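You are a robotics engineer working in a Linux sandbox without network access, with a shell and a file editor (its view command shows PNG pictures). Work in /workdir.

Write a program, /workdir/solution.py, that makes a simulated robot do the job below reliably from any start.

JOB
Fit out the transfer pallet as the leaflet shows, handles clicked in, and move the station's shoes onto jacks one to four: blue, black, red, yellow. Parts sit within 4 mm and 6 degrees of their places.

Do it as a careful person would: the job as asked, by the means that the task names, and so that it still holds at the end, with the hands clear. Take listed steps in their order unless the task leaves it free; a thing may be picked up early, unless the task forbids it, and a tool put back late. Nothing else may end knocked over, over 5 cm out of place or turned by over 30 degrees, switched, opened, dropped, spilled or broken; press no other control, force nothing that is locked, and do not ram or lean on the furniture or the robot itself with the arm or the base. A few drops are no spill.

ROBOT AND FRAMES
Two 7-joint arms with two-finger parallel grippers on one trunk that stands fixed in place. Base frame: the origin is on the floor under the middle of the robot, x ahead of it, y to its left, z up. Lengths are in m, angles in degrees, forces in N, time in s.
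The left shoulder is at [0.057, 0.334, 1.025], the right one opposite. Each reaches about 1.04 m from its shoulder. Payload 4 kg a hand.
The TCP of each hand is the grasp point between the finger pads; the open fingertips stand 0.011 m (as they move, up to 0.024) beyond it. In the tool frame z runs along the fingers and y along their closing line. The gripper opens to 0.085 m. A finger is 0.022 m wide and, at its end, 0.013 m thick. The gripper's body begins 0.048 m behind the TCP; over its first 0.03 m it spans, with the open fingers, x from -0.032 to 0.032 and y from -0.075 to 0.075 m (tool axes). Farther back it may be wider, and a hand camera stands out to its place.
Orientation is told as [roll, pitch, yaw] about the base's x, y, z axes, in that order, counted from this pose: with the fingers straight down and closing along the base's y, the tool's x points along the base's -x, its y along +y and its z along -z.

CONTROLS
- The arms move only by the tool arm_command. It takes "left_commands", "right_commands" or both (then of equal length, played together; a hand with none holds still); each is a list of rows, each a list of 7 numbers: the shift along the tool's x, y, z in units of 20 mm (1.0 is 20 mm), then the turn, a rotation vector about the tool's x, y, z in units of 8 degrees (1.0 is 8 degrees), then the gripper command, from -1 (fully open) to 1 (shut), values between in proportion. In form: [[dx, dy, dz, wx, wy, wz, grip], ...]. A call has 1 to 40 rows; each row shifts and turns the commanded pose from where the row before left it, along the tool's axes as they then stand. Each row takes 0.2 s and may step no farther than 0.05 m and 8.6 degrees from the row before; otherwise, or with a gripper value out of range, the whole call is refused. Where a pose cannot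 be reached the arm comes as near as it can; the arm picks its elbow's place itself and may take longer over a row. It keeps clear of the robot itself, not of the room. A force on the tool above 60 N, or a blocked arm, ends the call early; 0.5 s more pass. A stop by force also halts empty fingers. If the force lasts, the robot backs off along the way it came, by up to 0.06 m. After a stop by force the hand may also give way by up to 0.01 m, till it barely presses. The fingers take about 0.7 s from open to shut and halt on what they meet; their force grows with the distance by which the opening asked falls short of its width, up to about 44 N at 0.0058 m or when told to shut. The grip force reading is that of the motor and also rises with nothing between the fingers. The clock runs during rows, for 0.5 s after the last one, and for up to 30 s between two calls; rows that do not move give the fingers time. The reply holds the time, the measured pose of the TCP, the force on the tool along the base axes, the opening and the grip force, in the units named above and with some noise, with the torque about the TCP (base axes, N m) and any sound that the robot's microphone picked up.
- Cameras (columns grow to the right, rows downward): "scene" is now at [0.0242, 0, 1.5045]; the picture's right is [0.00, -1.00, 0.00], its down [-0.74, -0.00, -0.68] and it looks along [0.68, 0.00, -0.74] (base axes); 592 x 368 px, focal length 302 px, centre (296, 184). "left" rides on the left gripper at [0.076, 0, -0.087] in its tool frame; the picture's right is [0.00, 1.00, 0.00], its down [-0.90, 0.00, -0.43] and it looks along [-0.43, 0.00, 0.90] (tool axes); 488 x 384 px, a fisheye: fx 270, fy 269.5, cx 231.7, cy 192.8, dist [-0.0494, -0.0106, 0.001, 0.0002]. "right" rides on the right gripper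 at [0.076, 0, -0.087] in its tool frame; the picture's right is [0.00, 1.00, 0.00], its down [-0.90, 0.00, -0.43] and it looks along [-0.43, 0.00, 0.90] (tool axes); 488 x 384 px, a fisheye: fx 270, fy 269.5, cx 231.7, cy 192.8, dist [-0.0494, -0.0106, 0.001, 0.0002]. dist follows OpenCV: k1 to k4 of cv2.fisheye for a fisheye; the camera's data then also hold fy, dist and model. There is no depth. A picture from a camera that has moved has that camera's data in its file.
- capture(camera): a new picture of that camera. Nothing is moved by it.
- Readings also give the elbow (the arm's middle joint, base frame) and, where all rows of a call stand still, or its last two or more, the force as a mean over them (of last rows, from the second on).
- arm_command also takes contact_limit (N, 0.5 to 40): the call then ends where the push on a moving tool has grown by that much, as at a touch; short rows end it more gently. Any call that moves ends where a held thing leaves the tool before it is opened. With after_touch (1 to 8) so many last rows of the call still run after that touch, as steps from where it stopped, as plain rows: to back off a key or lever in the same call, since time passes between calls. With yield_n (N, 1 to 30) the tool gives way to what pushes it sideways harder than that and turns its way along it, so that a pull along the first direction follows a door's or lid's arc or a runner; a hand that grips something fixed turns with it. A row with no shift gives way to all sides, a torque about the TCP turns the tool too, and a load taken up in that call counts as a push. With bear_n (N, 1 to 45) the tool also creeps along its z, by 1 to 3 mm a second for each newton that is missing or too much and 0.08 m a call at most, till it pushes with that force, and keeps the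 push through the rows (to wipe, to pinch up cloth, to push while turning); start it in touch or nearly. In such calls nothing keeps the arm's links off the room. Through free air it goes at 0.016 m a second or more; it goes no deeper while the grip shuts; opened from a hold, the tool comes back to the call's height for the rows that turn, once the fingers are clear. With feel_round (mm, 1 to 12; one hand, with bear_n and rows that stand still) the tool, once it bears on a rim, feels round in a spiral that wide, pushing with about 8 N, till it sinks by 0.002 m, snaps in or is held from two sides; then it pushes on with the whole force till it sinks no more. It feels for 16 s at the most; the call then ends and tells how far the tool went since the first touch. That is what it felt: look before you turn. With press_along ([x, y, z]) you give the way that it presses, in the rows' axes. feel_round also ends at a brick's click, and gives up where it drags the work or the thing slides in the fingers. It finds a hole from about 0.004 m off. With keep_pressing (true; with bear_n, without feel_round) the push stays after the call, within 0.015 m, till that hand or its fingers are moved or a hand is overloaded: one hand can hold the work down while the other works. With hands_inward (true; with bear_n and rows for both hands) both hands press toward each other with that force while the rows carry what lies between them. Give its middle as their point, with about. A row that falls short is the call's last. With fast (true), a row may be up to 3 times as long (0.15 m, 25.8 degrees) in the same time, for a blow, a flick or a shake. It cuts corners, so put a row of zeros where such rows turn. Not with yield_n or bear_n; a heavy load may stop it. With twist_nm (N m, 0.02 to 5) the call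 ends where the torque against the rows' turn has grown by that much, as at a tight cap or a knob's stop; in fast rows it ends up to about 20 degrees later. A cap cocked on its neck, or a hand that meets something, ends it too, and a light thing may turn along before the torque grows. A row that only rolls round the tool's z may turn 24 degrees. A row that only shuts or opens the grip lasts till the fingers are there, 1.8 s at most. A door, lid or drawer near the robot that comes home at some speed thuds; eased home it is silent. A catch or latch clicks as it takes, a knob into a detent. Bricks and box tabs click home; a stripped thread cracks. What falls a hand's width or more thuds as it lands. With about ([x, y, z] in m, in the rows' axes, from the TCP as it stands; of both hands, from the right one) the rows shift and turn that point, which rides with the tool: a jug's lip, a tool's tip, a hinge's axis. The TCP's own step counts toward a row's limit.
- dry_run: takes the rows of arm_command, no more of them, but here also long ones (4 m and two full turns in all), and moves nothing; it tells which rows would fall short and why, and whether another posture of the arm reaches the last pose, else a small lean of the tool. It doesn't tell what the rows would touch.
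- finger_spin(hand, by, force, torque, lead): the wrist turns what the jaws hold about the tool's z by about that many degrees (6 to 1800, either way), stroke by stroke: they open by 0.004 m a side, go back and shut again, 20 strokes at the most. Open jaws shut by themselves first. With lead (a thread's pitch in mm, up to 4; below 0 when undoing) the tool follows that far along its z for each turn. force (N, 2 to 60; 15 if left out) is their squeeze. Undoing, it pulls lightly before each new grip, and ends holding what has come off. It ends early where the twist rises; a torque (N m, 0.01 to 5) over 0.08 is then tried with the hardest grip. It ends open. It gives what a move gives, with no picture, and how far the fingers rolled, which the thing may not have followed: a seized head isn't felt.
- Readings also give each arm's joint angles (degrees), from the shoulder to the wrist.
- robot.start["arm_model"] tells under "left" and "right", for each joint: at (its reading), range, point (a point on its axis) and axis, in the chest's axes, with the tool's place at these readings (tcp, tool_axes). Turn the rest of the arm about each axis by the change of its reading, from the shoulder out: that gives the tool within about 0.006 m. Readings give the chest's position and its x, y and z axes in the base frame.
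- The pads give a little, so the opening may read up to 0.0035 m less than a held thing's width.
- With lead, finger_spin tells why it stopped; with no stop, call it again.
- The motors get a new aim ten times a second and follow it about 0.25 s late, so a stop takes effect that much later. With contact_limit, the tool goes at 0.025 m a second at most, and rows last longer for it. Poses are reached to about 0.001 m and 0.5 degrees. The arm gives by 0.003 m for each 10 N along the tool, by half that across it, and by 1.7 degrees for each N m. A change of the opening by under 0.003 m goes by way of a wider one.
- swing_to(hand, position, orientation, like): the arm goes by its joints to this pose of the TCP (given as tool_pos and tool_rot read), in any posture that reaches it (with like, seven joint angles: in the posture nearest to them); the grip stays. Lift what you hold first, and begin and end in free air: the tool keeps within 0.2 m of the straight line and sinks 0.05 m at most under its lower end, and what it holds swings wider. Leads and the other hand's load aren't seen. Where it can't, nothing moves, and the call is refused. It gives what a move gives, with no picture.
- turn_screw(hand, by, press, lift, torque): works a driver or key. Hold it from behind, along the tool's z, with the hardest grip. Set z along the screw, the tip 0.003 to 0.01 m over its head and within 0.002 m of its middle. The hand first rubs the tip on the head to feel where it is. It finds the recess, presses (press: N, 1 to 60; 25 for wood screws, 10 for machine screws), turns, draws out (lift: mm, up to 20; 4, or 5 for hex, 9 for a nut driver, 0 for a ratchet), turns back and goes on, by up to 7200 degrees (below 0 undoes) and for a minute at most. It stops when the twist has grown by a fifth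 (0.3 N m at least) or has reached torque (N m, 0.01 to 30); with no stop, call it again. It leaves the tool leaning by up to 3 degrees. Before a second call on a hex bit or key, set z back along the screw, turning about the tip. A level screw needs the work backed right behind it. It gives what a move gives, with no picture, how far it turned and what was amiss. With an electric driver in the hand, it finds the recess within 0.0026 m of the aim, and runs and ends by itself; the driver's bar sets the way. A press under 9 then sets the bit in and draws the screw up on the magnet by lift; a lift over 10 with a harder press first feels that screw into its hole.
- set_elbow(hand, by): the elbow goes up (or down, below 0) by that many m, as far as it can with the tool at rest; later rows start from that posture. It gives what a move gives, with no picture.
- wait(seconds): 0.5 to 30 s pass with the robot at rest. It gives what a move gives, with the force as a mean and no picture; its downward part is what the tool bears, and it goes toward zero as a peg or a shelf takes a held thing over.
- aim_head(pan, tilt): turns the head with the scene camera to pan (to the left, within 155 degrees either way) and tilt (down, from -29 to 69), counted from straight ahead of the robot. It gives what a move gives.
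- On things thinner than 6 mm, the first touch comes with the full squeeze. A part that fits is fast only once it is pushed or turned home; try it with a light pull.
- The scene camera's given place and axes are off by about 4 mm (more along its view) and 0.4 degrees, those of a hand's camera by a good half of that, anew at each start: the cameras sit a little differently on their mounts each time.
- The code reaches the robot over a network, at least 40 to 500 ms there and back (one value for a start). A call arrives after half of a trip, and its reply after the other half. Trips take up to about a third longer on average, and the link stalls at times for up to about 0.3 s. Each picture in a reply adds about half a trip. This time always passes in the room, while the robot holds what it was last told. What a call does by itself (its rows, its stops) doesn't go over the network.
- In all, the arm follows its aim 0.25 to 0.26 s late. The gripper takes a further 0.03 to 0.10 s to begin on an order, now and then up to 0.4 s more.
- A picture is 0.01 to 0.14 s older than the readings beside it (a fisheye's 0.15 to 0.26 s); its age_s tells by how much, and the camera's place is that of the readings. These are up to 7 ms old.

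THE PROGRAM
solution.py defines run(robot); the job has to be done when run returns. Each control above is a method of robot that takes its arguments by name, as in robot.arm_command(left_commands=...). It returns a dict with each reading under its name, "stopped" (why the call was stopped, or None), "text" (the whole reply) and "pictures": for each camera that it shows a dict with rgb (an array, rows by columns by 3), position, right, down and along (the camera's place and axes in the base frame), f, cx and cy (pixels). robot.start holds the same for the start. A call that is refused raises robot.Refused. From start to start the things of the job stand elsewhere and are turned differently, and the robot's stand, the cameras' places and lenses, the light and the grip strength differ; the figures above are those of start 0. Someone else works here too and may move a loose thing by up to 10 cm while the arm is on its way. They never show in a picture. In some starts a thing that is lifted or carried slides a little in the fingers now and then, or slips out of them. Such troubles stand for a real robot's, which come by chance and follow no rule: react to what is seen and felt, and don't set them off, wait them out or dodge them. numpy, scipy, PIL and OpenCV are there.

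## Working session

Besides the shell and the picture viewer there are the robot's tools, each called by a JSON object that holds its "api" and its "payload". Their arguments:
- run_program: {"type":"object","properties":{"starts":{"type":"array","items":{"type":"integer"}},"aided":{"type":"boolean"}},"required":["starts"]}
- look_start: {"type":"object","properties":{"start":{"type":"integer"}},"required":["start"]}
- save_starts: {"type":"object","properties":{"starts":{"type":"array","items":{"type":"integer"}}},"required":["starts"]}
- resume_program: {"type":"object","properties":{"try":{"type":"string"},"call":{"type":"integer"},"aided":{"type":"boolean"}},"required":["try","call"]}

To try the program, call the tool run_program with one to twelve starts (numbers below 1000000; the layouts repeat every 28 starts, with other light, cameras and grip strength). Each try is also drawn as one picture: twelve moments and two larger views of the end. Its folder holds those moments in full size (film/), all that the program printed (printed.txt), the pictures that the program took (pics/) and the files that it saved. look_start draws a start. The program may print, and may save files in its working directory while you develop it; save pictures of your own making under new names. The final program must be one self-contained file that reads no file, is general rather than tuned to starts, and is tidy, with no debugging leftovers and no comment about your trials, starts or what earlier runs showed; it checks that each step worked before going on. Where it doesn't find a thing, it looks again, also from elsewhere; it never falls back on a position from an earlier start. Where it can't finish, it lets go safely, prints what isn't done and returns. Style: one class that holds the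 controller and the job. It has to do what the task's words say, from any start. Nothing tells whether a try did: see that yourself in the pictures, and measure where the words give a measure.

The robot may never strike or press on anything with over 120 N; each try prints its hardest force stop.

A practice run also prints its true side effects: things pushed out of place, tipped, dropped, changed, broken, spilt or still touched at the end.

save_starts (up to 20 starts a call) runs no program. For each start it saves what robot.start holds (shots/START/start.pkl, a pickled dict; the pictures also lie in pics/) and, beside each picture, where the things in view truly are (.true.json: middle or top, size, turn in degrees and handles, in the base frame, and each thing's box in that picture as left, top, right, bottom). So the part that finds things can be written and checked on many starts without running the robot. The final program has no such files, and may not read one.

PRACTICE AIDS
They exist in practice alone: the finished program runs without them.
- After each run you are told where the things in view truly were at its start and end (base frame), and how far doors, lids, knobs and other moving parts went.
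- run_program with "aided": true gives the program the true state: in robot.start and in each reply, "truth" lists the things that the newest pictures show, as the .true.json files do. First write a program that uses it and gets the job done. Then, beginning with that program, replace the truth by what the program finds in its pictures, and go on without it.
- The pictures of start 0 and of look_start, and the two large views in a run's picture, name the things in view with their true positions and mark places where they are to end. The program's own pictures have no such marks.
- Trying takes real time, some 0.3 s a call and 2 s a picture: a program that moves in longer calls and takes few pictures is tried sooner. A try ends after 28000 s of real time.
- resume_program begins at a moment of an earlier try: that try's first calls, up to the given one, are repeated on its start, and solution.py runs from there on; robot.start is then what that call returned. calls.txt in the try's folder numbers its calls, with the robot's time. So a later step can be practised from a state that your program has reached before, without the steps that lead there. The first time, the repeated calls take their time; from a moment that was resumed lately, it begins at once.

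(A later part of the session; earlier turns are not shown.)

```bash
cd /workdir; cat src/10_geometry.py src/20_models.py; cat dev/trace.py dev/sh.sh
```

```text
"""Fits out the shoe transfer pallet: handles, jack posts, toe rests, then the four shoes.

Every thing has a small mesh. It is found by colour in the hand cameras' pictures and placed exactly by
fitting the mesh's edges. A part goes to its place in one hand, or from hand to hand where one arm
cannot do both ends of the move. Poses are 4 x 4 matrices in metres; meshes are drawn in millimetres.
"""
from contextlib import suppress
from functools import lru_cache
from itertools import product
from types import SimpleNamespace

import cv2
import numpy as np
from scipy.ndimage import gaussian_filter, maximum_filter, minimum_filter1d
from scipy.spatial import cKDTree
from scipy.spatial.transform import Rotation

MM = 0.001
UP = np.array([0.0, 0.0, 1.0])


# ---------------------------------------------------------------- poses

def pose(position=(0, 0, 0), rotation=np.eye(3)):
    """One pose or, like most of the helpers below, a whole array of them."""
    matrix = np.zeros(np.broadcast_shapes(np.shape(position)[:-1], np.shape(rotation)[:-2]) + (4, 4))
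    matrix[..., :3, :3], matrix[..., :3, 3], matrix[..., 3, 3] = rotation, position, 1
    return matrix


def turn(axes, *degrees):
    angles = np.stack(np.broadcast_arrays(*degrees), axis=-1)
    return Rotation.from_euler(axes, angles.reshape(-1, len(axes)), degrees=True).as_matrix().reshape(*angles.shape[:-1], 3, 3)


def spin(vector):
    return Rotation.from_rotvec(vector).as_matrix()


def spin_of(rotation):
    return Rotation.from_matrix(rotation).as_rotvec()


def inverse(frame):
    return pose(-(frame[..., None, :3, 3] @ frame[..., :3, :3])[..., 0, :], frame[..., :3, :3].swapaxes(-1, -2))


def carry(frame, points):
    origin = frame[..., :3, 3].reshape(*frame.shape[:-2], *[1] * (np.ndim(points) - 1), 3)
    return np.asarray(points) @ frame[..., :3, :3].swapaxes(-1, -2) + origin


def shifted(frame, by):
    return pose(frame[..., :3, 3] + by, frame[..., :3, :3])


def backed(tool, distance):
    return shifted(tool, -distance * tool[..., :3, 2])


def unit(vectors):
    return vectors / (np.linalg.norm(vectors, axis=-1, keepdims=True) + 1e-12)


def apart(a, b):
    """Distance (m) and angle (degrees) between two poses."""
    return np.linalg.norm(a[:3, 3] - b[:3, 3]), np.degrees(np.linalg.norm(spin_of(a[:3, :3].T @ b[:3, :3])))


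def heading(frame):
    return np.degrees(np.arctan2(frame[1, 0], frame[0, 0]))


def pointing(tilt, azimuth=0.0, twist=0.0):
    """Tool axes tilted from straight down toward the azimuth; with no twist the camera is on top."""
    return turn('ZY', azimuth, -tilt) @ np.diag([1.0, -1.0, -1.0]) @ turn('z', twist)


def directions(count):
    """Unit vectors spread evenly over the sphere, from straight up to straight down."""
    z, around = np.linspace(1, -1, count), np.arange(count) * np.pi * (3 - 5 ** 0.5)
    return np.c_[np.sqrt(1 - z * z) * np.cos(around), np.sqrt(1 - z * z) * np.sin(around), z]


WAYS = directions(150)
ATTITUDES = turn('ZYZ', np.arange(0, 360, 15)[:, None], -np.degrees(np.arccos(WAYS[:, 2])),
                 -np.degrees(np.arctan2(WAYS[:, 1], WAYS[:, 0]))).reshape(-1, 3, 3)


# ---------------------------------------------------------------- meshes

PAINTS = ('wood', 'room', 'red', 'orange', 'yellow', 'green', 'mint', 'blue', 'black', 'slate', 'steel', 'grey', 'white',
          'navy', 'leather', 'paper', 'mirror')


def loft(rings, paint, ends=None):
    """Closed solid through rings of points; paint is one colour or one for each patch between the rings."""
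    rings = np.asarray(rings, float)
    count, around = rings.shape[:2]
    paint = np.broadcast_to(paint, (count - 1, around))
    faces = []
    for i, k in product(range(count - 1), range(around)):
        a, b, c, d = rings[i, k], rings[i, (k + 1) % around], rings[i + 1, (k + 1) % around], rings[i + 1, k]
        faces += [((a, b, c), paint[i, k]), ((a, c, d), paint[i, k])]
    for k in range(around):
        faces.append(((rings[0].mean(0), rings[0, (k + 1) % around], rings[0, k]), ends or paint[0, k]))
        faces.append(((rings[-1].mean(0), rings[-1, k], rings[-1, (k + 1) % around]), ends or paint[-1, k]))
    outward = sum(np.linalg.det(corners) for corners, _ in faces) > 0
    return [(corners if outward else corners[::-1], colour) for corners, colour in faces]


def rectangle(length, width, x=0.0, y=0.0):
    return np.array([(-1, -1), (1, -1), (1, 1), (-1, 1)]) * (length / 2, width / 2) + (x, y)


def circle(diameter, x=0.0, y=0.0):
    angles = np.arange(12) * np.pi / 6
    return np.c_[np.cos(angles), np.sin(angles)] * diameter * 0.508 + (x, y)


def level(outline, z):
    return np.c_[outline, np.full(len(outline), z)]


def prism(outline, bottom, top, paint, ends=None):
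    return loft([level(outline, bottom), level(outline, top)], paint, ends)


def pillow(length, width, bottom, top, radius, paint):
    """A box with rounded edges."""
    core = np.repeat(rectangle(length - 2 * radius, width - 2 * radius), 3, axis=0)
    outward = turn('z', np.add.outer((180, 270, 0, 90), (0, 45, 90)).ravel())[:, :2, 0] * np.tile((1, 1.04, 1), 4)[:, None]
    profile = [(0.0, 0.0), (0.735, 0.265), (1.0, 1.0)]
    return loft([level(core + out * radius * outward, bottom + up * radius) for out, up in profile]
                + [level(core + out * radius * outward, top - up * radius) for out, up in profile[::-1]], paint)


def mark(outline, z, paint):
    """A flat patch that faces up."""
    ring = level(outline, z)
    return [((ring.mean(0), ring[k - 1], ring[k]), paint) for k in range(len(ring))]


def mesh(*solids, grain=4.0):
    """Triangles, points along their edges and points spread over the surface, all in metres."""
    faces = [face for solid in solids for face in solid]
    corners = np.array([face[0] for face in faces])
    normals = np.cross(corners[:, 1] - corners[:, 0], corners[:, 2] - corners[:, 0])
    areas = np.linalg.norm(normals, axis=1) / 2
    real = areas > 1e-3
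    corners, normals, areas = corners[real], unit(normals[real]), areas[real]
    paints = np.array([PAINTS.index(face[1]) for face in faces])[real]
    shared = {}
    for face, k in product(range(len(corners)), range(3)):
        ends = sorted(tuple(end) for end in corners[face, [k - 1, k]].round(3))
        shared.setdefault(tuple(ends), []).append(face)
    points, tangents, sides, sharp = [], [], [], []
    for (a, b), pair in shared.items():
        first, second = pair[0], pair[-1]
        facing = normals[first] @ normals[second]
        marked = first == second or paints[first] != paints[second] or facing < 0.6
        if marked or facing < 0.99999:
            step = np.subtract(b, a)
            count = max(1, round(np.linalg.norm(step) / (0.6 * grain)))
            points += [a + step * (i + 0.5) / count for i in range(count)]
            tangents += [unit(step)] * count
            sides += [(first, second)] * count
            sharp += [marked] * count
    chance = np.random.default_rng(0)
    owner = np.searchsorted(np.cumsum(areas), np.arange(0.5, areas.sum() / grain ** 2) * grain ** 2)
    skin = np.einsum('nk,nkd->nd', chance.dirichlet((1, 1, 1), len(owner)), corners[owner])
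    vertices = np.unique(corners.reshape(-1, 3).round(3), axis=0)
    inside = cKDTree(np.array(points)[sharp]).query(skin)[0] > 0.5 * grain
    groups = [np.flatnonzero(inside & (paints[owner] == paint)) for paint in np.unique(paints[owner[inside]])]
    probes = np.concatenate([group[thinned(skin[group], max(10, 220 * len(group) // inside.sum()))] for group in groups])
    shown = [np.maximum(normals[owner[probes]] @ way, 0) * ~hidden(way, skin[probes] * MM, corners * MM) for way in WAYS]
    return SimpleNamespace(
        corners=corners * MM, normals=normals, paints=paints, vertices=vertices * MM,
        middle=(vertices.min(0) + vertices.max(0)) / 2 * MM, radius=np.linalg.norm(np.ptp(vertices, axis=0)) / 2 * MM,
        edge=np.array(points) * MM, warp=np.zeros((len(points), 3)), tangents=np.array(tangents), sides=np.array(sides), sharp=np.array(sharp),
        grain=grain, skin=np.r_[skin, vertices] * MM, probes=(skin[probes] * MM).astype(np.float32), probe_paints=paints[owner[probes]],
        shown=np.array(shown, np.float32) / np.sum(shown, axis=1).mean())


def thinned(points, count):
    """Indices of so many points that lie far from one another."""
    chosen, distance = [0], np.full(len(points), np.inf)
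    for _ in range(min(count, len(points)) - 1):
        distance = np.minimum(distance, np.linalg.norm(points - points[chosen[-1]], axis=1))
        chosen.append(distance.argmax())
    return np.array(chosen)


def hidden(eye, points, corners, slack=0.0012):
    """Which points lie behind a triangle as seen from the eye."""
    a, b, c = (corners - eye).transpose(1, 0, 2)
    volume = np.einsum('ij,ij->i', a, np.cross(b, c))
    a, b, c, volume = (value[volume < 0] for value in (a, b, c, volume))
    rays = points - eye
    rays = rays - slack * unit(rays)
    u, v, w = (rays @ (np.cross(p, q) / volume[:, None]).T for p, q in ((b, c), (c, a), (a, b)))
    return ((u > 0) & (v > 0) & (w > 0) & (u + v + w > 1)).any(axis=1)

# ---------------------------------------------------------------- the things

BENCH_HEIGHT = 0.74                     # m; nominal, until it has been measured
BAYS = (132, 44, -44, -132)             # y of jacks one to four on the pallet and on the station
POST_X, REST_X, HANDLE_Y, LEG_X = 58, -58, 197, 40
PALLET_HEIGHT, RACK_HEIGHT, STATION_HEIGHT = 24, 18, 6
SOCKET_DEPTH, STATION_SINK, PLATE_TOP = 14, 10.5, 49
SHOE_ORDER = ('blue', 'black', 'red', 'yellow')

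# A lasted shoe, sole up, from toe to heel, with its origin at the thimble's mouth. For each section: x, then
# (y, z) of the insole's edge, the feather edge, the widest place, the flank, the collar and the top's edge on
# one side, and y of the same six on the other side.
SHOE_SECTIONS = np.array([
@@SHOE@@])


def shoe_solids(colour):
    rings = []
    for x, *rest in SHOE_SECTIONS:
        outer, heights, inner = rest[:12:2], rest[1:12:2], rest[12:]
        ring = list(zip(inner[::-1], heights[::-1])) + list(zip(outer, heights))
        rings.append([(x, y, z) for y, z in ring])
    crown = ['mint' if x > -47 else colour for x in SHOE_SECTIONS[:-1, 0]]
    sole = ['white' if -140 < x < 20 else 'grey' for x in SHOE_SECTIONS[:-1, 0]]
    paint = [[top, colour, colour, colour, 'grey', middle, 'grey', colour, colour, colour, top, top]
             for top, middle in zip(crown, sole)]
    thimble = [(corners[::-1], black) for corners, black in mark(circle(7.5), -0.1, 'black')]
    return [loft(rings, paint), thimble]


def post_solids(x=0.0, y=0.0, z=0.0):
    """A jack post; the origin of each small part is the middle of its foot."""
    solids = [prism(rectangle(27.5, 17.5, x, y), z, z + 41, 'navy'), prism(rectangle(67.4, 35.2, x, y), z + 41, z + 48.6, 'mirror', 'steel'),
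              loft([level(circle(across, x, y), z + up) for across, up in ((6.5, 48.6), (6.5, 65.3), (3.2, 67.3))], 'mirror')]
    for side in (-1, 1):
        solids.append(loft([level(rectangle(41, 7.6, x, y + side * 13.7), z + 48.65),
                            level(rectangle(41, 3.8, x, y + side * 15.6), z + 55)], 'mirror', 'steel'))
    return solids


def rest_solids():
    return [prism(rectangle(11.3, 17.5), 0, 89, 'green'), pillow(12, 30, 89, 97, 2.3, 'slate')]


def handle_solids():
    return [pillow(96, 14, 46, 61, 3.5, 'orange')] + [prism(circle(10, x), 0, 46, 'slate') for x in (-LEG_X, LEG_X)]


def pallet_solids():
    """Its origin is the middle of its top."""
    holes = [rectangle(29, 20, POST_X, y) for y in BAYS] + [rectangle(13, 19, REST_X, y) for y in BAYS]
    holes += [circle(11, x, y) for x in (-LEG_X, LEG_X) for y in (-HANDLE_Y, HANDLE_Y)]
    slab = prism(rectangle(183.6, 430), -PALLET_HEIGHT, 0, 'paper', 'steel')
    return [slab, mark(rectangle(10.4, 340, -82.5), 0.05, 'yellow'), *(mark(hole, 0.05, 'slate') for hole in holes)]


def station_solids():
    """Its origin is on its plate, between the jacks and the toe rests."""
    solids = [prism(rectangle(178, 343, 7.5), -STATION_HEIGHT, 0, 'slate')]
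    for y in BAYS:
        solids += post_solids(POST_X, y, -STATION_SINK)
        solids += [prism(rectangle(11.3, 17.5, REST_X, y), 0, 89 - STATION_SINK, 'mirror'),
                   prism(rectangle(11, 29, REST_X, y), 89 - STATION_SINK, 96.5 - STATION_SINK, 'slate')]
    return solids


def rack_solids():
    """Its origin is the middle of its top."""
    return [prism(rectangle(50, 783), -RACK_HEIGHT, 0, 'slate')]


def leaflet_solids():
    """A tent card; its origin is the middle of its front foot."""
    return [loft([[(-6, y, 0), (148, y, 262), (250, y, 0)] for y in (-211, 211)], 'paper')]


@lru_cache(maxsize=None)
def shape_of(name):
    """The mesh of a part, of a fixture, or of a shoe by its paint."""
    if name in PAINTS:
        return mesh(*shoe_solids(name), grain=4.0)
    solids, grain = {'handle': (handle_solids, 3), 'post': (post_solids, 3), 'rest': (rest_solids, 3), 'pallet': (pallet_solids, 6),
                     'station': (station_solids, 5), 'rack': (rack_solids, 7), 'leaflet': (leaflet_solids, 11)}[name]
    return mesh(*solids(), grain=grain)


# ---------------------------------------------------------------- the hands

CAMERA = pose((0.076, 0.0, -0.087), turn('YZ', -25.5, 90))
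WIDEST = 0.085


def fingertip(width):
    """How far the fingertips stand beyond the TCP at an opening."""
    return (np.sqrt(57.1 ** 2 - (width / MM / 2 - 5) ** 2) - 32) * MM


@lru_cache(maxsize=None)
def hand_blocks(opening):
    """The hand at an opening (whole mm) as boxes in the tool frame: their frames and half sizes, pads first."""
    half, tip = opening / 2, fingertip(opening * MM) / MM
    joint = np.array([half + 7.8, tip - 44.7])
    knuckle, root, drive = joint + (17.9, -6.3), np.array([12.7, -76.7]), np.array([30.6, -83.2])
    swing = np.arctan2(37.6, 43.0) - np.arctan2(*(joint - root))
    elbow = drive + turn('z', np.degrees(swing))[:2, :2] @ (31.5, -3.8)
    bars = [((half + 3.5, tip - 34), (half + 3.5, tip - 3.5), 3.5, 11), ((half + 8.5, tip - 8), (half + 15, tip - 38), 4.5, 7.5),
            (joint, knuckle, 6, 8), (root, joint, 6.5, 19.5), (elbow, elbow + (6, 47), 7, 14), (drive, elbow, 7, 9)]
    blocks = []
    for (start, end, thick, wide), side in product(bars, (1, -1)):
        start, end = np.multiply(start, (side, 1)), np.multiply(end, (side, 1))
        lean = -np.degrees(np.arctan2(*(end - start)))
        blocks.append((pose(np.r_[0, (start + end) / 2] * MM, turn('x', lean)),
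                       (wide, thick, np.linalg.norm(end - start) / 2 + thick)))
    blocks += [(pose((0, 0, -0.075)), (30, 36, 16)), (pose((0, 0, -0.118)), (39, 41, 27)),
               (pose((0, 0, -0.240)), (47, 47, 95)), (pose((0.056, 0, -0.152)), (19, 48, 17)),
               (CAMERA @ pose((0, 0, -0.017)), (20, 20, 16)), (pose((0.052, 0, -0.116)), (22, 14, 12))]
    return np.array([frame for frame, _ in blocks]), np.array([size for _, size in blocks]) * MM


def boxes(frames, halves, paint):
    """The triangles of some boxes, and points spread over their faces."""
    cube = np.array([corners for corners, _ in prism(rectangle(2, 2), -1, 1, paint)])
    corners, skin = [], []
    for frame, half in zip(frames, halves):
        lattice = np.array(list(product(*(np.linspace(-1, 1, 2 + int(size / 0.009)) for size in half))))
        corners += [carry(frame, cube * half)]
        skin += [carry(frame, lattice[np.abs(lattice).max(axis=1) == 1] * half)]
    corners = np.concatenate(corners)
    return SimpleNamespace(corners=corners, paints=np.full(len(corners), PAINTS.index(paint)), skin=np.concatenate(skin))


@lru_cache(maxsize=None)
def hand_shape(opening):
    return boxes(*hand_blocks(opening), 'black')


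def limb(start, end):
    """A link of an arm as a shape and its pose."""
    along = unit(end - start)
    across = unit(np.cross(along, (1, 2, 3)))
    return (boxes([pose()], [(0.055, 0.055, np.linalg.norm(end - start) / 2 + 0.05)], 'paper'),
            pose((start + end) / 2, np.c_[across, np.cross(along, across), along]))

import pickle, time, base64, zlib, traceback
np.set_printoptions(precision=1, suppress=True, linewidth=220)
LOG = open('log.txt', 'w')
RESUME = None
STOP_AFTER = None
STATES = None
START = None
SETBACKS, MOST_SETBACKS_DEV = [], 12


def log(*a):
    LOG.write(' '.join(str(v) for v in a) + '\n'); LOG.flush()


def ypr(f):
    return Rotation.from_matrix(f[:3, :3]).as_euler('ZYX', degrees=True)


def vec(v, d=1):
    return '[' + ' '.join('%g' % (round(float(x), d) + 0) for x in v) + ']'


def show(f):
    return vec(f[:3, 3] * 1000, 0) + vec(ypr(f), 0)


def delta(a, b, axes=None):
    R = np.eye(3) if axes is None else axes[:3, :3]
    return vec((b - a)[:3, 3] @ R * 1000) + vec(np.degrees(spin_of(b[:3, :3] @ a[:3, :3].T)) @ R)


class Proxy:
    def __init__(s, robot):
        s.r, s.start, s.Refused, s.n, s.t, s.pic, s.truth = robot, robot.start, robot.Refused, 0, 0, None, None

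    def __getattr__(s, name):
        def call(**k):
            s.n += 1
            rep = getattr(s.r, name)(**k)
            s.t = rep.get('t', s.t)
            if name == 'capture':
                s.pic, s.truth = rep['pictures'][k['camera']], rep.get('truth')
            extra = [l for l in rep['text'].split('\n') if l and not l.startswith(('t:', 'left_', 'right_', 'chest', 'head', 'left joints', 'right joints', 'stops so'))]
            extra = [l for l in extra if 'as much as was asked' not in l]
            if name != 'capture' and extra:
                log('      #%d' % s.n, name, '!', ' / '.join(extra)[:300])
            return rep
        return call


def nameof(shape):
    return next(n for n in ('handle', 'post', 'rest', 'pallet', 'station', 'rack', 'leaflet', 'leather', *SHOE_ORDER) if shape_of(n).corners is shape.corners)


DEPTH = [0]


def logged(plain, label):
    def tracked(views, shape, start, errors, axes=None):
        DEPTH[0] += 1
        try:
            seen = plain(views, shape, start, errors, axes)
        finally:
            DEPTH[0] -= 1
        if not DEPTH[0]:
            mid = pose(shape.middle)
            log('    ' + label, nameof(shape), 'pic', '+'.join(str(v.number) for v in views), 'm%.2f l%.2f c%.1f' % (seen.match, seen.like, seen.covered),
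                'pads' if axes is not None else 'base', delta(start @ mid, seen.frame @ mid, axes), truth_of(nameof(shape), seen.frame @ mid) if axes is None else '')
            for v in views:
                pickle.dump((v.number, nameof(shape), start, errors, axes, seen.frame, [(nameof(t.shape), t.frame) for t in JOB.things() if t.shape.corners is not shape.corners or t.frame is not start]), TRACKS); TRACKS.flush()
        return seen
    return tracked


track, follow = logged(track, 'track'), logged(follow, 'follow')


def truth_of(name, mid):
    T = [t for t in JOB.robot.truth or [] if kind_of(name) in t['name']]
    if not T:
        return ''
    t = min(T, key=lambda t: np.linalg.norm(mid[:3, 3] - t['centre']))
    return 'T%s y%g t%s' % (vec((mid[:3, 3] - t['centre']) * 1000), t['yaw'], t['tilt'])


TRACKS, LOOKS = open('tracks.pkl', 'wb'), open('looks.pkl', 'wb')


def wrap(name, describe=None, result=None, indent=1):
    plain = getattr(Job, name)

    def method(self, *a, **k):
        if describe:
            log('  ' * indent + '#%d t%.0f' % (self.robot.n, self.robot.t), name, describe(self, *a, **k))
        T = time.time()
        try:
            r = plain(self, *a, **k)
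        except RuntimeError as e:
            if indent == 0:
                log('  SETBACK', e)
                SETBACKS.append(e)
                if len(SETBACKS) > MOST_SETBACKS_DEV:
                    raise KeyboardInterrupt
            raise
        if result:
            log('  ' * indent + '#%d' % self.robot.n, name, '->', result(self, r, *a, **k), '(%.0fs)' % (time.time() - T) if time.time() - T > 3 else '')
        return r
    setattr(Job, name, method)


def tooldesc(hand, tool):
    z = tool[:3, 2]
    return 'tilt %.0f az %.0f str %.1f' % (np.degrees(np.arccos(np.clip(-z[2], -1, 1))), np.degrees(np.arctan2(z[1], z[0])), strain(hand, tool))


def gdesc(g):
    return 'at %s z %s y %s w %.0f o %.0f' % (vec(carry(g.frame, (0, 0, fingertip(g.width))) * 1000, 0), vec(g.frame[:3, 2]), vec(g.frame[:3, 1]), g.width * 1000, g.opening * 1000)


def senddesc(s, r, hand, poses, **k):
    return '%s n%d %s %s F%s w%.1f %s' % (hand, len(poses), 'ok' if r else 'STOP', vec(s.measured(hand)[:3, 3] * 1000, 1), vec(s.force(hand)), s.width(hand) * 1000, k.get('contact_limit', ''))


def snapshot(s):
    state = {k: v for k, v in vars(s).items() if k not in ('robot', 'reply', 'parts', 'fixtures')}
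    state['parts'] = [{k: (getattr(v, 'warp', None) if k == 'seeming' else v) for k, v in vars(p).items() if k != 'shape'} for p in s.parts]
    state['fixtures'] = {n: {k: v for k, v in vars(f).items() if k != 'shape'} for n, f in s.fixtures.items()}
    state['inland'] = s.inland.astype(np.float16)
    state['n'] = s.robot.n
    open('state%04d.z' % s.robot.n, 'wb').write(zlib.compress(pickle.dumps(state)))


step0, look0 = Job.step, Job.look


def step(s):
    snapshot(s)
    if STOP_AFTER and s.robot.n > STOP_AFTER:
        raise KeyboardInterrupt
    return step0(s)


def look(s, camera):
    v = look0(s, camera)
    v.number = s.robot.n
    pickle.dump((v.number, {k: x for k, x in s.robot.pic.items() if k != 'rgb'}, camera, v.frame, v.gain, dict(s.aim), {h: s.width(h) for h in HANDS},
                 {h: s.reply[h + '_elbow'] for h in HANDS}, [(nameof(t.shape), t.frame) for t in s.things()], s.robot.truth, s.bench), LOOKS); LOOKS.flush()
    return v


Job.step, Job.look = step, look
VERBOSE = False
send0 = Job.send


def send(s, hand, poses, **k):
    r = send0(s, hand, poses, **k)
    if VERBOSE or not r:
        log('      #%d' % s.robot.n, senddesc(s, r, hand, poses, **k))
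    return r


Job.send = send
wrap('unwind', lambda s, hand: '%s %s' % (hand, s.reply[hand + '_joint angles']), lambda s, r, hand: s.reply[hand + '_joint angles'], 2)
wrap('sight_load', None, lambda s, r, p: 'hold vs grip ' + delta(inverse(p.grip) @ pose(p.shape.middle), p.hold @ pose(p.shape.middle)) + ' ' + truth_of(p.name, p.frame @ pose(p.shape.middle)) + ' UNSURE' * bool(p.unsure), 2)
wrap('survey', lambda s: '', lambda s, r: '\n' + '\n'.join('     %s %s' % (nameof(t.shape), show(t.frame)) for t in s.things()), 0)
wrap('fetch', lambda s, p, plan: '%s %s cost %.1f ' % (p.name, show(p.frame), plan.cost) + ('%s %s %s' % (plan.hand, gdesc(plan.grip), tooldesc(plan.hand, p.frame @ plan.grip.frame)) if np.isfinite(plan.cost) else ''), None, 0)
wrap('deliver', lambda s, p: p.name, None, 0)
wrap('search', lambda s, p: p.name, lambda s, r, p: ' '.join(q.name for q in s.parts if q.frame is None) + '| ' + (show(p.frame) if p.frame is not None else ''), 0)
wrap('check', lambda s: '', None, 0)
wrap('hand_over', lambda s, p, plan: 'cost %.1f %s' % (plan.cost, gdesc(plan.taking)))
wrap('set_down', lambda s, p, plan: 'cost %.1f %s %s %s' % (plan.cost, plan.target.base, show(plan.target.frame), tooldesc(p.hand, plan.target.frame @ inverse(p.hold))))
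wrap('insert', None, lambda s, r, p, seat, *a: '%s %s' % (r, delta(seat, p.frame)), 2)
wrap('lose', lambda s, p: '%s %s' % (p.name, show(p.frame) if p.frame is not None else ''), None, 2)
wrap('abandon', lambda s, p: p.name)
wrap('inspect', lambda s, p: p.name)
wrap('measure_load', None, lambda s, r, p: '%s hold vs grip %s %s bar %.2f' % (r, delta(inverse(p.grip) @ pose(p.shape.middle), p.hold @ pose(p.shape.middle)), truth_of(p.name, p.frame @ pose(p.shape.middle)), p.bar), 2)
wrap('press', lambda s, p: p.name, lambda s, r, p: p.clicked, 0)
wrap('drag', lambda s, p: p.name)
wrap('attach', None, lambda s, r, hand, p, g: 'grip force %s width %.1f bar %.2f' % (s.reply[hand + '_grasp_force'], s.width(hand) * 1000, p.bar), 2)
refit0 = Job.refit


def refit(s, views, name, errors):
    before = s.fixtures[name].frame
    r = refit0(s, views, name, errors)
    log('    refit', name, r, delta(before, s.fixtures[name].frame))
    return r


Job.refit = refit


def verdict(j):
    if not j.robot.truth:
        return
    T = j.robot.capture(camera='scene')['truth']
    y0 = round(j.fixtures['pallet'].frame[1, 3] / 0.05 - 0.1) * 0.05 + 0.005
    out = []
    for name, place in PLACES:
        mid = np.array([0.76, y0, 0.764]) + carry(place, shape_of(name).middle)
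        own = [t for t in T if kind_of(name) in t['name']]
        if own:
            t = min(own, key=lambda t: np.linalg.norm(mid - t['centre']))
            d, yaw = np.linalg.norm(mid - t['centre']) * 1000, t['yaw'] % 90
            out.append('%s %.0f/%.0f/%s%s' % (name[:3], d, min(yaw, 90 - yaw), t['tilt'], '!' * bool(d > 4 or min(yaw, 90 - yaw) > 5 or t['tilt'] > 5)))
    log('VERDICT', ' '.join(out))


def run(robot):
    global JOB, RESUME, START
    if STATES:
        small = cv2.resize(robot.start['pictures']['scene']['rgb'], (12, 8), interpolation=cv2.INTER_AREA).astype(float)
        _, START, RESUME = min(STATES, key=lambda s: np.abs(small - s[0]).sum())
    proxy = Proxy(robot)
    if 'left_tool_pos' not in robot.start:
        proxy.start = proxy.wait(seconds=0.5)
    JOB = j = Job(proxy)
    if RESUME:
        state = pickle.loads(zlib.decompress(base64.b64decode(RESUME)))
        for p, q in zip(j.parts, state.pop('parts')):
            vars(p).update(q)
            p.seeming = SimpleNamespace(**{**vars(p.shape), 'warp': p.seeming}) if np.shape(p.seeming)[1:] == (3,) else p.shape
        j.fixtures = {n: SimpleNamespace(shape=shape_of(n), **f) for n, f in state.pop('fixtures').items()}
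        j.robot.n += state.pop('n')
        vars(j).update(state)
        j.inland = j.inland.astype(np.float32)
        if STATES:
            j.robot.n, j.aim = 0, {h: j.measured(h) for h in HANDS}
    T = time.time()
    try:
        globals().get('experiment', Job.run)(j)
    except KeyboardInterrupt:
        pass
    except Exception:
        log(traceback.format_exc())
        raise
    try:
        verdict(j)
    except Exception:
        log(traceback.format_exc())
    log('END calls %d t %.0f real %.0f cpu %.0f' % (j.robot.n, j.robot.t, time.time() - T, time.process_time()))
#!/bin/bash
# sh.sh run from to : log lines between two call numbers
awk -v a=$2 -v b=$3 '{ if (match($0,/#[0-9]+/)) n=substr($0,RSTART+1,RLENGTH-1)+0; else if (match($0,/pic [0-9]+/)) n=substr($0,RSTART+4,RLENGTH-4)+0; if (n>=a && n<=b) print }' /workdir/runs/$1/log.txt | grep -v "refit" | sed 's/^ *//; s/hold vs grip //; s/arm_command ! //' | cut -c1-${4:-150}
```

```bash
cd /workdir; cat src/30_vision.py src/35_find.py
```

```text
# ---------------------------------------------------------------- pictures

WOOD = np.array([160.0, 130.0, 92.0])


def ramp(value, low, high):
    return np.clip((value - low) / (high - low), 0, 1)


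def likenesses(image):
    """For each of the PAINTS, how much each pixel looks like it (0 to 255)."""
    hue, saturation, value = cv2.split(cv2.cvtColor(cv2.GaussianBlur(image, (0, 0), 0.7) / 255, cv2.COLOR_RGB2HSV))

    def near(centre, full, none):
        return ramp(np.abs((hue - centre + 180) % 360 - 180), none, full)

    lit, pale = ramp(value, 0.06, 0.14), ramp(saturation, 0.36, 0.24)
    dim = ramp(saturation * value, 0.13, 0.08)
    maps = {
        'wood': near(33, 8, 14) * ramp(saturation, 0.22, 0.32) * ramp(saturation, 0.72, 0.62) * ramp(value, 0.15, 0.28),
        'room': np.full_like(hue, 0.75),
        'red': near(355, 12, 20) * ramp(saturation, 0.40, 0.55) * lit,
        'orange': near(17, 8, 13) * ramp(saturation - 0.2 * ramp(hue, 19, 27), 0.32, 0.45) * ramp(value, 0.12, 0.25),
        'yellow': near(43, 8, 13) * ramp(saturation, 0.56, 0.68) * lit,
        'green': near(120, 30, 50) * ramp(saturation, 0.20, 0.38) * lit,
        'mint': near(145, 30, 50) * ramp(saturation, 0.12, 0.24) * lit,
        'blue': near(222, 20, 35) * ramp(saturation, 0.28, 0.45) * ramp(value, 0.03, 0.08),
        'black': dim * ramp(value, 0.34, 0.20),
        'slate': dim * ramp(value, 0.52, 0.40),
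        'steel': pale * ramp(value, 0.24, 0.42),
        'grey': pale * ramp(value, 0.14, 0.26),
        'white': pale * ramp(value, 0.24, 0.46)}
    maps['mirror'] = 0.55 + 0.45 * np.maximum(pale, dim)
    maps['paper'] = 1 - maps['wood']
    maps['navy'] = np.maximum(maps['blue'], maps['black'])
    maps['leather'] = np.max([maps[colour] for colour in SHOE_ORDER], axis=0)
    return np.array([(255 * maps[paint]).astype(np.uint8) for paint in PAINTS])


def woody(image):
    hue, saturation, value = cv2.split(cv2.cvtColor(image / 255, cv2.COLOR_RGB2HSV))
    return (np.abs(hue - 34) < 9) & (saturation > 0.28) & (saturation < 0.58) & (value > 0.25)


def develop(picture, gain):
    """A picture without its lens's distortion, its colours balanced on the bench's wood where enough of that shows."""
    image = picture['rgb'].astype(np.float32)
    lens = np.array([[picture['f'], 0, picture['cx']], [0, picture.get('fy', picture['f']), picture['cy']], [0, 0, 1]])
    valid = np.ones(image.shape[:2], np.uint8)
    wood = woody(image)
    if wood.mean() > 0.04:
        gain = (WOOD / np.median(image[wood], axis=0)).astype(np.float32)
    if 'dist' in picture:
        flat = np.array([[lens[0, 0], 0, 330], [0, lens[0, 0], 225], [0, 0, 1]])
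        maps = cv2.fisheye.initUndistortRectifyMap(lens, np.array(picture['dist'], float), np.eye(3), flat, (660, 440), cv2.CV_32FC1)
        image, valid, lens = cv2.remap(image, *maps, cv2.INTER_CUBIC), cv2.remap(valid, *maps, cv2.INTER_NEAREST), flat
        valid &= cv2.circle(np.zeros_like(valid), (330, 225), int(1.3 * flat[0, 0]), 1, -1)
    image = np.maximum(image, 0) * gain
    valid = cv2.erode(valid, np.ones((5, 5)), borderValue=0) > 0
    patches, labels, sizes, _ = cv2.connectedComponentsWithStats(cv2.erode(woody(image).astype(np.uint8), np.ones((3, 3))))
    bench = np.zeros(valid.shape, np.uint8)
    large = np.isin(labels, [k for k in range(1, patches) if sizes[k, cv2.CC_STAT_AREA] > 150])
    if large.any():
        cv2.fillConvexPoly(bench, cv2.convexHull(cv2.findNonZero(large.astype(np.uint8))), 1)
    return SimpleNamespace(image=image, focal=lens[0, 0], centre=lens[:2, 2], valid=valid, gain=gain,
                           ground=1 - bench, colours=likenesses(image))


def pixels_of(view, local):
    return local[..., :2] / np.maximum(local[..., 2:], 0.002) * view.focal + view.centre.astype(local.dtype)


def project(view, points):
    """Pixels of base-frame points; the view's frame has x to the right, y down and z along the sight."""
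    return pixels_of(view, carry(inverse(view.frame), points))


def cells_of(view, local):
    """Flat indices of the pixels that show points of the view's frame; those outside land on its invalid border."""
    rows, columns = view.valid.shape
    pixels = pixels_of(view, local) + 0.5
    return np.clip(pixels[..., 1], 0, rows - 1).astype(np.int32) * columns + np.clip(pixels[..., 0], 0, columns - 1).astype(np.int32)


def in_sight(view, points, slack=0.004):
    local = carry(inverse(view.frame), points)
    return (local[..., 2] > 0.01) & (local[..., 2] < view.depth.ravel()[cells_of(view, local)] + slack)


def expect(view, things):
    """Draws the known things and the hands into a view: how far off they are and how well they explain each pixel."""
    placed = [(thing.shape, thing.frame) for thing in things if thing.frame is not None] + view.hands
    corners = np.concatenate([carry(inverse(view.frame) @ frame, shape.corners) for shape, frame in placed])
    paints = np.concatenate([shape.paints for shape, _ in placed])
    normals = np.cross(corners[:, 1] - corners[:, 0], corners[:, 2] - corners[:, 0])
    offsets = (normals * corners[:, 0]).sum(axis=1)
    outlines = (16 * pixels_of(view, corners)).astype(np.int32)
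    drawn = np.flatnonzero((offsets < 0) & (corners[..., 2].min(axis=1) > 0.004) & (outlines.max(axis=1) > 0).all(axis=1)
                           & (outlines.min(axis=1) < 16 * np.array(view.valid.shape[::-1])).all(axis=1))
    face = np.full(view.valid.shape, len(corners), np.int32)
    for k in drawn[np.argsort(-corners[drawn, :, 2].max(axis=1))].tolist():
        cv2.fillConvexPoly(face, outlines[k], k, cv2.LINE_4, 4)
    planes = np.r_[normals / np.minimum(offsets, -1e-15)[:, None], [(0, 0, 0.1)]].astype(np.float32)
    across, down = ((np.arange(size, dtype=np.float32) - np.float32(middle)) / np.float32(view.focal)
                    for size, middle in zip(face.shape[::-1], view.centre))
    nearness = planes[:, 0][face] * across + planes[:, 1][face] * down[:, None] + planes[:, 2][face]
    depth = np.maximum(1 / np.maximum(nearness, 0.1), np.r_[corners[..., 2].min(axis=1), 0].astype(np.float32)[face])
    view.depth = cv2.erode(np.where(view.valid, depth, np.float32(0)), np.ones((3, 3)))
    paint = np.where(face < len(corners), np.r_[paints, 0][face], view.ground)
    view.explained = np.take_along_axis(view.colours, paint[None], 0)[0]
    return view


# ---------------------------------------------------------------- finding a thing by its colours

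def probed(view, shape, frames):
    """For each pose and probe of a mesh: how much it shows (1 in all for a whole view), how like its paint its pixel
    is, and how well that pixel is explained already."""
    eye = carry(inverse(frames), view.frame[:3, 3]) - shape.middle
    points = carry((inverse(view.frame) @ frames).astype(np.float32), shape.probes)
    cells = cells_of(view, points)
    weight = shape.shown[(eye @ WAYS.T).argmax(axis=1)] * ((points[..., 2] < view.depth.ravel()[cells] + 0.006) & (points[..., 2] > 0.01))
    return (weight, view.colours.ravel()[cells + shape.probe_paints * view.valid.size] / np.float32(255),
            view.explained.ravel()[cells] / np.float32(255))


def evidence(views, shape, frames):
    """For each pose, how much better the mesh explains the pixels it covers than what is known does."""
    return sum((weight * (like - explained - 0.08)).sum(axis=1) for weight, like, explained in (probed(view, shape, frames) for view in views))


def resemblance(views, shape, frame, paints=PAINTS):
    """How like their paints the mesh's visible patches of these paints are, and how much of them shows."""
    weight, like, _ = np.concatenate([probed(view, shape, frame[None]) for view in views], axis=1)
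    weight = weight * np.isin(shape.probe_paints, [PAINTS.index(paint) for paint in paints])
    return (weight * like).sum() / (weight.sum() + 0.002), weight.sum()


def climb(merit, starts, middle, errors, rounds=(60, 30, 16, 10, 6, 4, 3)):
    """Improves the best of many starting poses by trying ever smaller random changes; returns the best few."""
    chance = np.random.default_rng(len(starts))
    frames, merits = starts, merit(starts)
    for number, keep in enumerate(rounds):
        frames = frames[np.argsort(-merits)[:keep]]
        steps = chance.normal(size=(len(frames), 20 + 8 * number, 6)) * errors * 0.75 ** number
        steps[:, 0] = 0
        centres = carry(frames, middle)[:, None]
        turns = spin(steps[..., 3:].reshape(-1, 3)).reshape(*steps.shape[:2], 3, 3)
        tried = pose(centres + steps[..., :3], turns) @ pose(-centres) @ frames[:, None]
        scores = merit(tried.reshape(-1, 4, 4)).reshape(steps.shape[:2])
        frames, merits = tried[np.arange(len(frames)), scores.argmax(axis=1)], scores.max(axis=1)
    return frames[np.argsort(-merits)]


def clusters(views, paints, grid, spread, count):
    """The places in a grid of points where most views show one of the paints and nothing known accounts for it."""
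    votes, voters = np.zeros((2, *grid.shape[:3]), np.float32)
    for view in views:
        fresh = np.maximum(view.colours[[PAINTS.index(paint) for paint in paints]].max(axis=0).astype(np.float32) - view.explained, 0)
        local = carry(inverse(view.frame), grid)
        cells = cells_of(view, local)
        seen = (local[..., 2] > 0.02) & (local[..., 2] < view.depth.ravel()[cells])
        votes += seen * np.sqrt(cv2.blur(fresh / 255, (5, 5)).ravel()[cells].clip(0, 1))
        voters += seen
    density = gaussian_filter((votes / (voters + 0.7)) ** 4, spread, mode='nearest')
    peaks = (density == maximum_filter(density, 5)) & (density > 0.002)
    return grid[peaks][np.argsort(-density[peaks])[:count]]


# ---------------------------------------------------------------- placing a thing by its edges

def sample(image, pixels):
    return cv2.remap(image, pixels.astype(np.float32), None, cv2.INTER_LINEAR, borderMode=cv2.BORDER_REPLICATE)


def edge_matches(view, shape, frame, reach):
    """Pairs the visible edges of a mesh with edges in the picture that lie within reach pixels across them."""
    eye = carry(inverse(frame), view.frame[:3, 3])
    facing = (np.einsum('ij,ij->i', shape.normals, eye - shape.corners[:, 0]) > 0)[shape.sides]
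    index = np.flatnonzero((facing[:, 0] != facing[:, 1]) | (shape.sharp & facing[:, 0]))
    index = index[in_sight(view, carry(frame, shape.edge[index]))]
    index = index[~hidden(eye, shape.edge[index], shape.corners)]
    if not len(index):
        return None
    points, facing = carry(frame, shape.edge[index] + shape.warp[index]), facing[index]
    near = np.where(facing[:, 0], shape.sides[index, 0], shape.sides[index, 1])
    far = shape.sides[index].sum(axis=1) - near
    pixels = project(view, points)
    along = project(view, points + MM * shape.tangents[index] @ frame[:3, :3].T) - pixels
    normals = unit(along[:, ::-1] * (1, -1))
    inward = project(view, points + 0.05 * (carry(frame, shape.corners[near].mean(axis=1)) - points)) - pixels
    normals *= -np.sign(np.einsum('ij,ij->i', normals, inward) + 1e-12)[:, None]
    offsets = np.arange(-reach - 2, reach + 2.1, 0.5)
    line = pixels[:, None] + offsets[:, None] * normals[:, None]
    profile = sum(sample(view.image, line + side * unit(along)[:, None]) for side in (-1, 0, 1)) / 3
    strength = np.linalg.norm(profile[:, 2:] - profile[:, :-2], axis=2)[:, 3:-3]
    inner, outer = np.zeros((2, *line.shape[:2]))
    for paint in set(shape.paints[near]) | set(shape.paints[far]):
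        likeness = sample(view.colours[paint], line) / 255
        inner[shape.paints[near] == paint] = likeness[shape.paints[near] == paint]
        outer[shape.paints[far] == paint] = likeness[shape.paints[far] == paint]
    beyond = np.where((facing.all(axis=1) & (near != far))[:, None], outer[:, 8:], 1 - inner[:, 8:])
    likely = (0.1 + 0.9 * inner[:, :-8]) * (0.4 + 0.6 * beyond)
    offsets = offsets[4:-4]
    merit = np.sqrt(strength) * likely * np.exp(-0.5 * (offsets / (0.9 * reach)) ** 2)
    merit[:, 1:-1] *= (strength[:, 1:-1] >= strength[:, :-2]) & (strength[:, 1:-1] >= strength[:, 2:])
    best, row = 1 + merit[:, 1:-1].argmax(axis=1), np.arange(len(index))
    before, peak, after = (strength[row, best + k] for k in (-1, 0, 1))
    miss = offsets[best] + np.clip(0.25 * (after - before) / (2 * peak - before - after + 1e-6), -0.25, 0.25)
    slope = np.stack([((project(view, points + 0.1 * MM * axis) - pixels) * normals).sum(axis=1) for axis in np.eye(3)], 1)
    scale = view.focal * MM / np.linalg.norm(points - view.frame[:3, 3], axis=1)
    return SimpleNamespace(index=index, points=points, slope=slope / (0.1 * MM), miss=miss, scale=scale,
                           weight=ramp(peak, 3, 14) * likely[row, best] * (merit[row, best] > 0),
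                           length=np.minimum(np.linalg.norm(along, axis=1) / scale, 1))


def robust(found, reach):
    """Least-squares weights of edge matches. Far ones count less, and so do very close views, where the mesh's own errors show."""
    weight = found.weight * found.length / (1 + (found.miss / max(0.5, 0.35 * reach)) ** 2) ** 1.5
    return weight / (1 + (0.55 * found.scale) ** 4) ** 0.5


def nudged(frame, twist, axes):
    """The frame shifted along and turned about the given axes."""
    return axes @ pose(twist[:3], spin(twist[3:])) @ inverse(axes) @ frame


def twist_rows(found, axes):
    local = found.slope @ axes[:3, :3]
    return np.c_[local, np.cross(carry(inverse(axes), found.points), local)]


def leeway(*values):
    """Expected errors: three shifts in mm and three turns in degrees."""
    return np.r_[np.multiply(values[:3], MM), np.radians(values[3:])]


def fit(views, shape, start, errors, axes=None, reaches=(8, 6, 4, 3, 2, 2)):
    """Moves a mesh onto its edges in the views. Returns the pose and the share of its edges that agree."""
    axes = pose(carry(start, shape.middle)) if axes is None else axes
    frame, twist, agreeing = start, np.zeros(6), 0.0
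    for reach in reaches:
        matches = [found for found in (edge_matches(view, shape, frame, reach) for view in views) if found]
        if not matches:
            return frame, 0.0
        normal, gradient = np.diag(errors ** -2.0), -twist / errors ** 2
        for found in matches:
            rows, weight = twist_rows(found, shifted(axes, axes[:3, :3] @ twist[:3])), robust(found, reach)
            normal, gradient = normal + rows.T * weight @ rows, gradient + rows.T * weight @ found.miss
        twist = twist + np.linalg.solve(normal, gradient)
        frame = nudged(start, twist, axes)
        agreeing = (sum((found.length * np.sqrt(found.weight) * (np.abs(found.miss) < 0.8 + 0.4 * found.scale)).sum() for found in matches)
                    / (5 + sum(found.length.sum() for found in matches)))
    return frame, agreeing


def as_seen(view, shape, frame):
    """The mesh with its edges drawn onto those that a picture shows at a known pose, which takes out the mesh's own errors."""
    found, warp = edge_matches(view, shape, frame, 4), shape.warp.copy()
    if found:
        warp[found.index] = found.slope @ frame[:3, :3] * ((found.weight > 0.02) * found.miss / (found.slope ** 2).sum(axis=1))[:, None]
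    return SimpleNamespace(**{**vars(shape), 'warp': warp})


def edge_shift(view, shape, before, after):
    """By how many pixels a mesh's visible edges move across themselves from one pose to another."""
    found = edge_matches(view, shape, after, 2)
    return np.abs((found.slope * (found.points - carry(before @ inverse(after), found.points))).sum(axis=1) * found.weight).max() if found else 0.0


def calibrate(views, shape, start):
    """Fits a level mesh and the mounting of the cameras together. Returns the mesh's pose and each camera's error."""
    cameras = sorted({view.camera for view in views})
    errors = np.r_[leeway(30, 30, 10, 0.02, 0.02, 5), np.tile(leeway(3, 3, 5, 0.3, 0.3, 0.3), len(cameras)),
                   np.tile(leeway(0.4, 0.4, 0.4, 0.06, 0.06, 0.06), len(views))]
    axes, state = pose(start[:3, 3]), np.zeros(len(errors))
    blocks = np.arange(len(errors)).reshape(-1, 6)
    for reach in (14, 10, 7, 5, 3, 2, 2, 2):
        normal, gradient = np.diag(errors ** -2.0), -state / errors ** 2
        for view, own in zip(views, blocks[1 + len(cameras):]):
            mount, trial = blocks[1 + cameras.index(view.camera)], SimpleNamespace(**vars(view))
            trial.frame = nudged(view.frame, state[mount] + state[own], view.frame)
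            found = edge_matches(trial, shape, nudged(start, state[:6], axes), reach)
            if found:
                rows, weight = np.zeros((len(found.miss), len(errors))), robust(found, reach)
                rows[:, :6] = twist_rows(found, axes)
                rows[:, mount] = rows[:, own] = -twist_rows(found, trial.frame)
                normal, gradient = normal + rows.T * weight @ rows, gradient + rows.T * weight @ found.miss
        state = state + np.linalg.solve(normal, gradient)
    return nudged(start, state[:6], axes), {camera: pose(state[own[:3]], spin(state[own[3:]])) for camera, own in zip(cameras, blocks[1:])}

# ---------------------------------------------------------------- searching the bench

TELLTALES = {'shoe': ('red', 'yellow', 'blue', 'white', 'mint'), 'handle': ('orange',), 'rest': ('green',), 'post': ('steel', 'navy')}
SURE, STILL, PLAIN = 0.52, 0.46, 0.72     # least quality of a find; least match of a known thing; a match beyond doubt
CELL = 0.005
PLAN = np.stack(np.meshgrid(np.arange(0.2, 1.4, CELL), np.arange(-1.1, 1.1, CELL), [0.0], indexing='ij'), axis=-1)[:, :, 0]


def plan_cells(points):
    """Where points lie in maps of the room as seen from above."""
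    index = ((points[..., :2] - PLAN[0, 0, :2]) / CELL + 0.5).astype(int)
    return index[..., 0].clip(0, PLAN.shape[0] - 1), index[..., 1].clip(0, PLAN.shape[1] - 1)


def bench_map(views, height):
    """How far each cell of the plan lies inside the outline of the wooden top."""
    wood = np.zeros(PLAN.shape[:2], np.uint8)
    for view in views:
        cells = cells_of(view, carry(inverse(view.frame), PLAN + UP * height))
        wood |= (view.colours[PAINTS.index('wood')].ravel()[cells] > 200) & view.valid.ravel()[cells]
    _, labels, sizes, _ = cv2.connectedComponentsWithStats(cv2.morphologyEx(wood, cv2.MORPH_OPEN, np.ones((3, 3))))
    top = (labels == 1 + sizes[1:, cv2.CC_STAT_AREA].argmax()).astype(np.uint8)
    cv2.fillConvexPoly(top, cv2.convexHull(cv2.findNonZero(top)), 1)
    return CELL * (cv2.distanceTransform(top, cv2.DIST_L2, 3) - cv2.distanceTransform(1 - top, cv2.DIST_L2, 3))


def nearest_views(views, point, count=5):
    """The closest views that show the neighbourhood of a point."""
    around = point + 0.02 * WAYS[:75:5]
    showing = [view for view in views if in_sight(view, around).mean() > 0.3]
    return sorted(showing, key=lambda view: np.linalg.norm(view.frame[:3, 3] - point))[:count]


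def judged(views, shape, frame, agreeing):
    """A pose, how much of the thing shows, how well colours and edges match, and how sure a find it would be."""
    like, covered = resemblance(views, shape, frame)
    gained = evidence(views, shape, frame[None])[0] / (covered + 0.1)
    return SimpleNamespace(frame=frame, covered=covered, like=like, agreeing=agreeing, match=0.5 * like + 0.5 * agreeing,
                           quality=0.25 * like + 0.25 * gained + 0.5 * agreeing)


def merit_of(found):
    return found.quality * min(found.covered, 4) ** 0.3


def refine(views, shape, start, reaches=(8, 6, 4, 3, 2, 2)):
    """Fits a resting thing near a pose, and sets it exactly upright if its edges allow that."""
    frame, agreeing = fit(views, shape, start, leeway(6, 6, 6, 8, 8, 8), reaches=reaches)
    if frame[2, 2] > 0.94:
        straight = pose(carry(frame, shape.middle), turn('z', heading(frame))) @ pose(-shape.middle)
        straight, share = fit(views, shape, straight, leeway(3, 3, 3, 0.01, 0.01, 5), reaches=(5, 3, 2, 2))
        if share > agreeing - 0.06:
            frame, agreeing = straight, share
    return judged(views, shape, frame, agreeing)


def follow(views, shape, start, errors, axes=None):
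    """Refits a thing in close views."""
    return judged(views, shape, *fit(views, shape, start, errors, axes, reaches=(14, 9, 6, 4, 3, 2, 2)))


def track(views, shape, start, errors, axes=None):
    """Follows a thing; where that fits poorly, other starts within its leeway are tried too."""
    axes = pose(carry(start, shape.middle)) if axes is None else axes
    best = follow(views, shape, start, errors, axes)
    if best.match < PLAIN:
        twists = np.random.default_rng(0).normal(size=(1500, 6)) * errors * 1.5
        starts = axes @ pose(twists[:, :3], spin(twists[:, 3:])) @ inverse(axes) @ start
        likely = starts[np.argsort(-evidence(views, shape, starts))[:4]]
        other = max((follow(views, shape, frame, errors, axes) for frame in likely), key=merit_of)
        best = other if other.match > best.match + 0.05 and merit_of(other) > merit_of(best) else best
    return best


def find_fixture(views, shape, telltale, height, nearest, farthest):
    """A level thing that faces the robot, with its origin at a height and between two distances ahead."""
    def merit(frames):
        return evidence(views, shape, frames)

    def fitted(frame):
        seen = judged(views, shape, *fit(views, shape, frame, leeway(20, 20, 0.2, 0.01, 0.01, 4), reaches=(12, 8, 5, 3, 2)))
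        seen.quality *= 0.5 + 0.5 * resemblance(views, shape, seen.frame, [telltale])[0]
        return seen

    places = list(product(np.arange(nearest, farthest, 0.02), np.arange(-0.65, 0.65, 0.03), [height]))
    starts = pose(np.array(places)[:, None], turn('z', np.arange(-20, 21, 10))).reshape(-1, 4, 4)
    starts, found = starts[np.argsort(-merit(starts))], []
    while len(starts) and len(found) < 6:
        close = np.linalg.norm(starts[:, :3, 3] - starts[0, :3, 3], axis=1) < 0.12
        found.append(fitted(climb(merit, starts[close][:12], shape.middle, leeway(10, 15, 0, 0, 0, 3), rounds=(12, 6, 4, 2, 1, 1))[0]))
        starts = starts[~close]
    for sideways, angle in ((0, 4), (20, 0), (0, 7), (10, 2), (10, -2)):
        best = max(found, key=merit_of).frame
        found += [fitted(best @ pose((0, side * sideways * MM, 0), turn('z', side * angle))) for side in (1, -1)]
    return max(found, key=merit_of)


def find_near(views, shape, point, paint, bench):
    """The best pose, in any attitude, of a thing that shows a paint at about that point."""
    own = shape.probe_paints == PAINTS.index('leather' if paint in SHOE_ORDER else paint)
    outline = shape.vertices[thinned(shape.vertices, 30)]

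    def merit(frames):
        lowest = carry(frames, outline)[..., 2].min(axis=1) - bench
        return evidence(views, shape, frames) - len(views) * (ramp(lowest, 0, -0.03) + 0.3 * ramp(lowest, 0.025, 0.15))

    starts = pose(point, ATTITUDES) @ pose(-shape.probes[own].mean(axis=0))
    resting = shifted(starts, UP * (bench - carry(starts, outline)[..., 2].min(axis=1))[:, None])
    spread = 3 + 80 * shape.radius
    frames = climb(merit, np.r_[starts[::2], resting], shape.middle, leeway(spread, spread, spread, 9, 9, 9))
    return max((refine(views, shape, frame) for frame in frames), key=merit_of)
```

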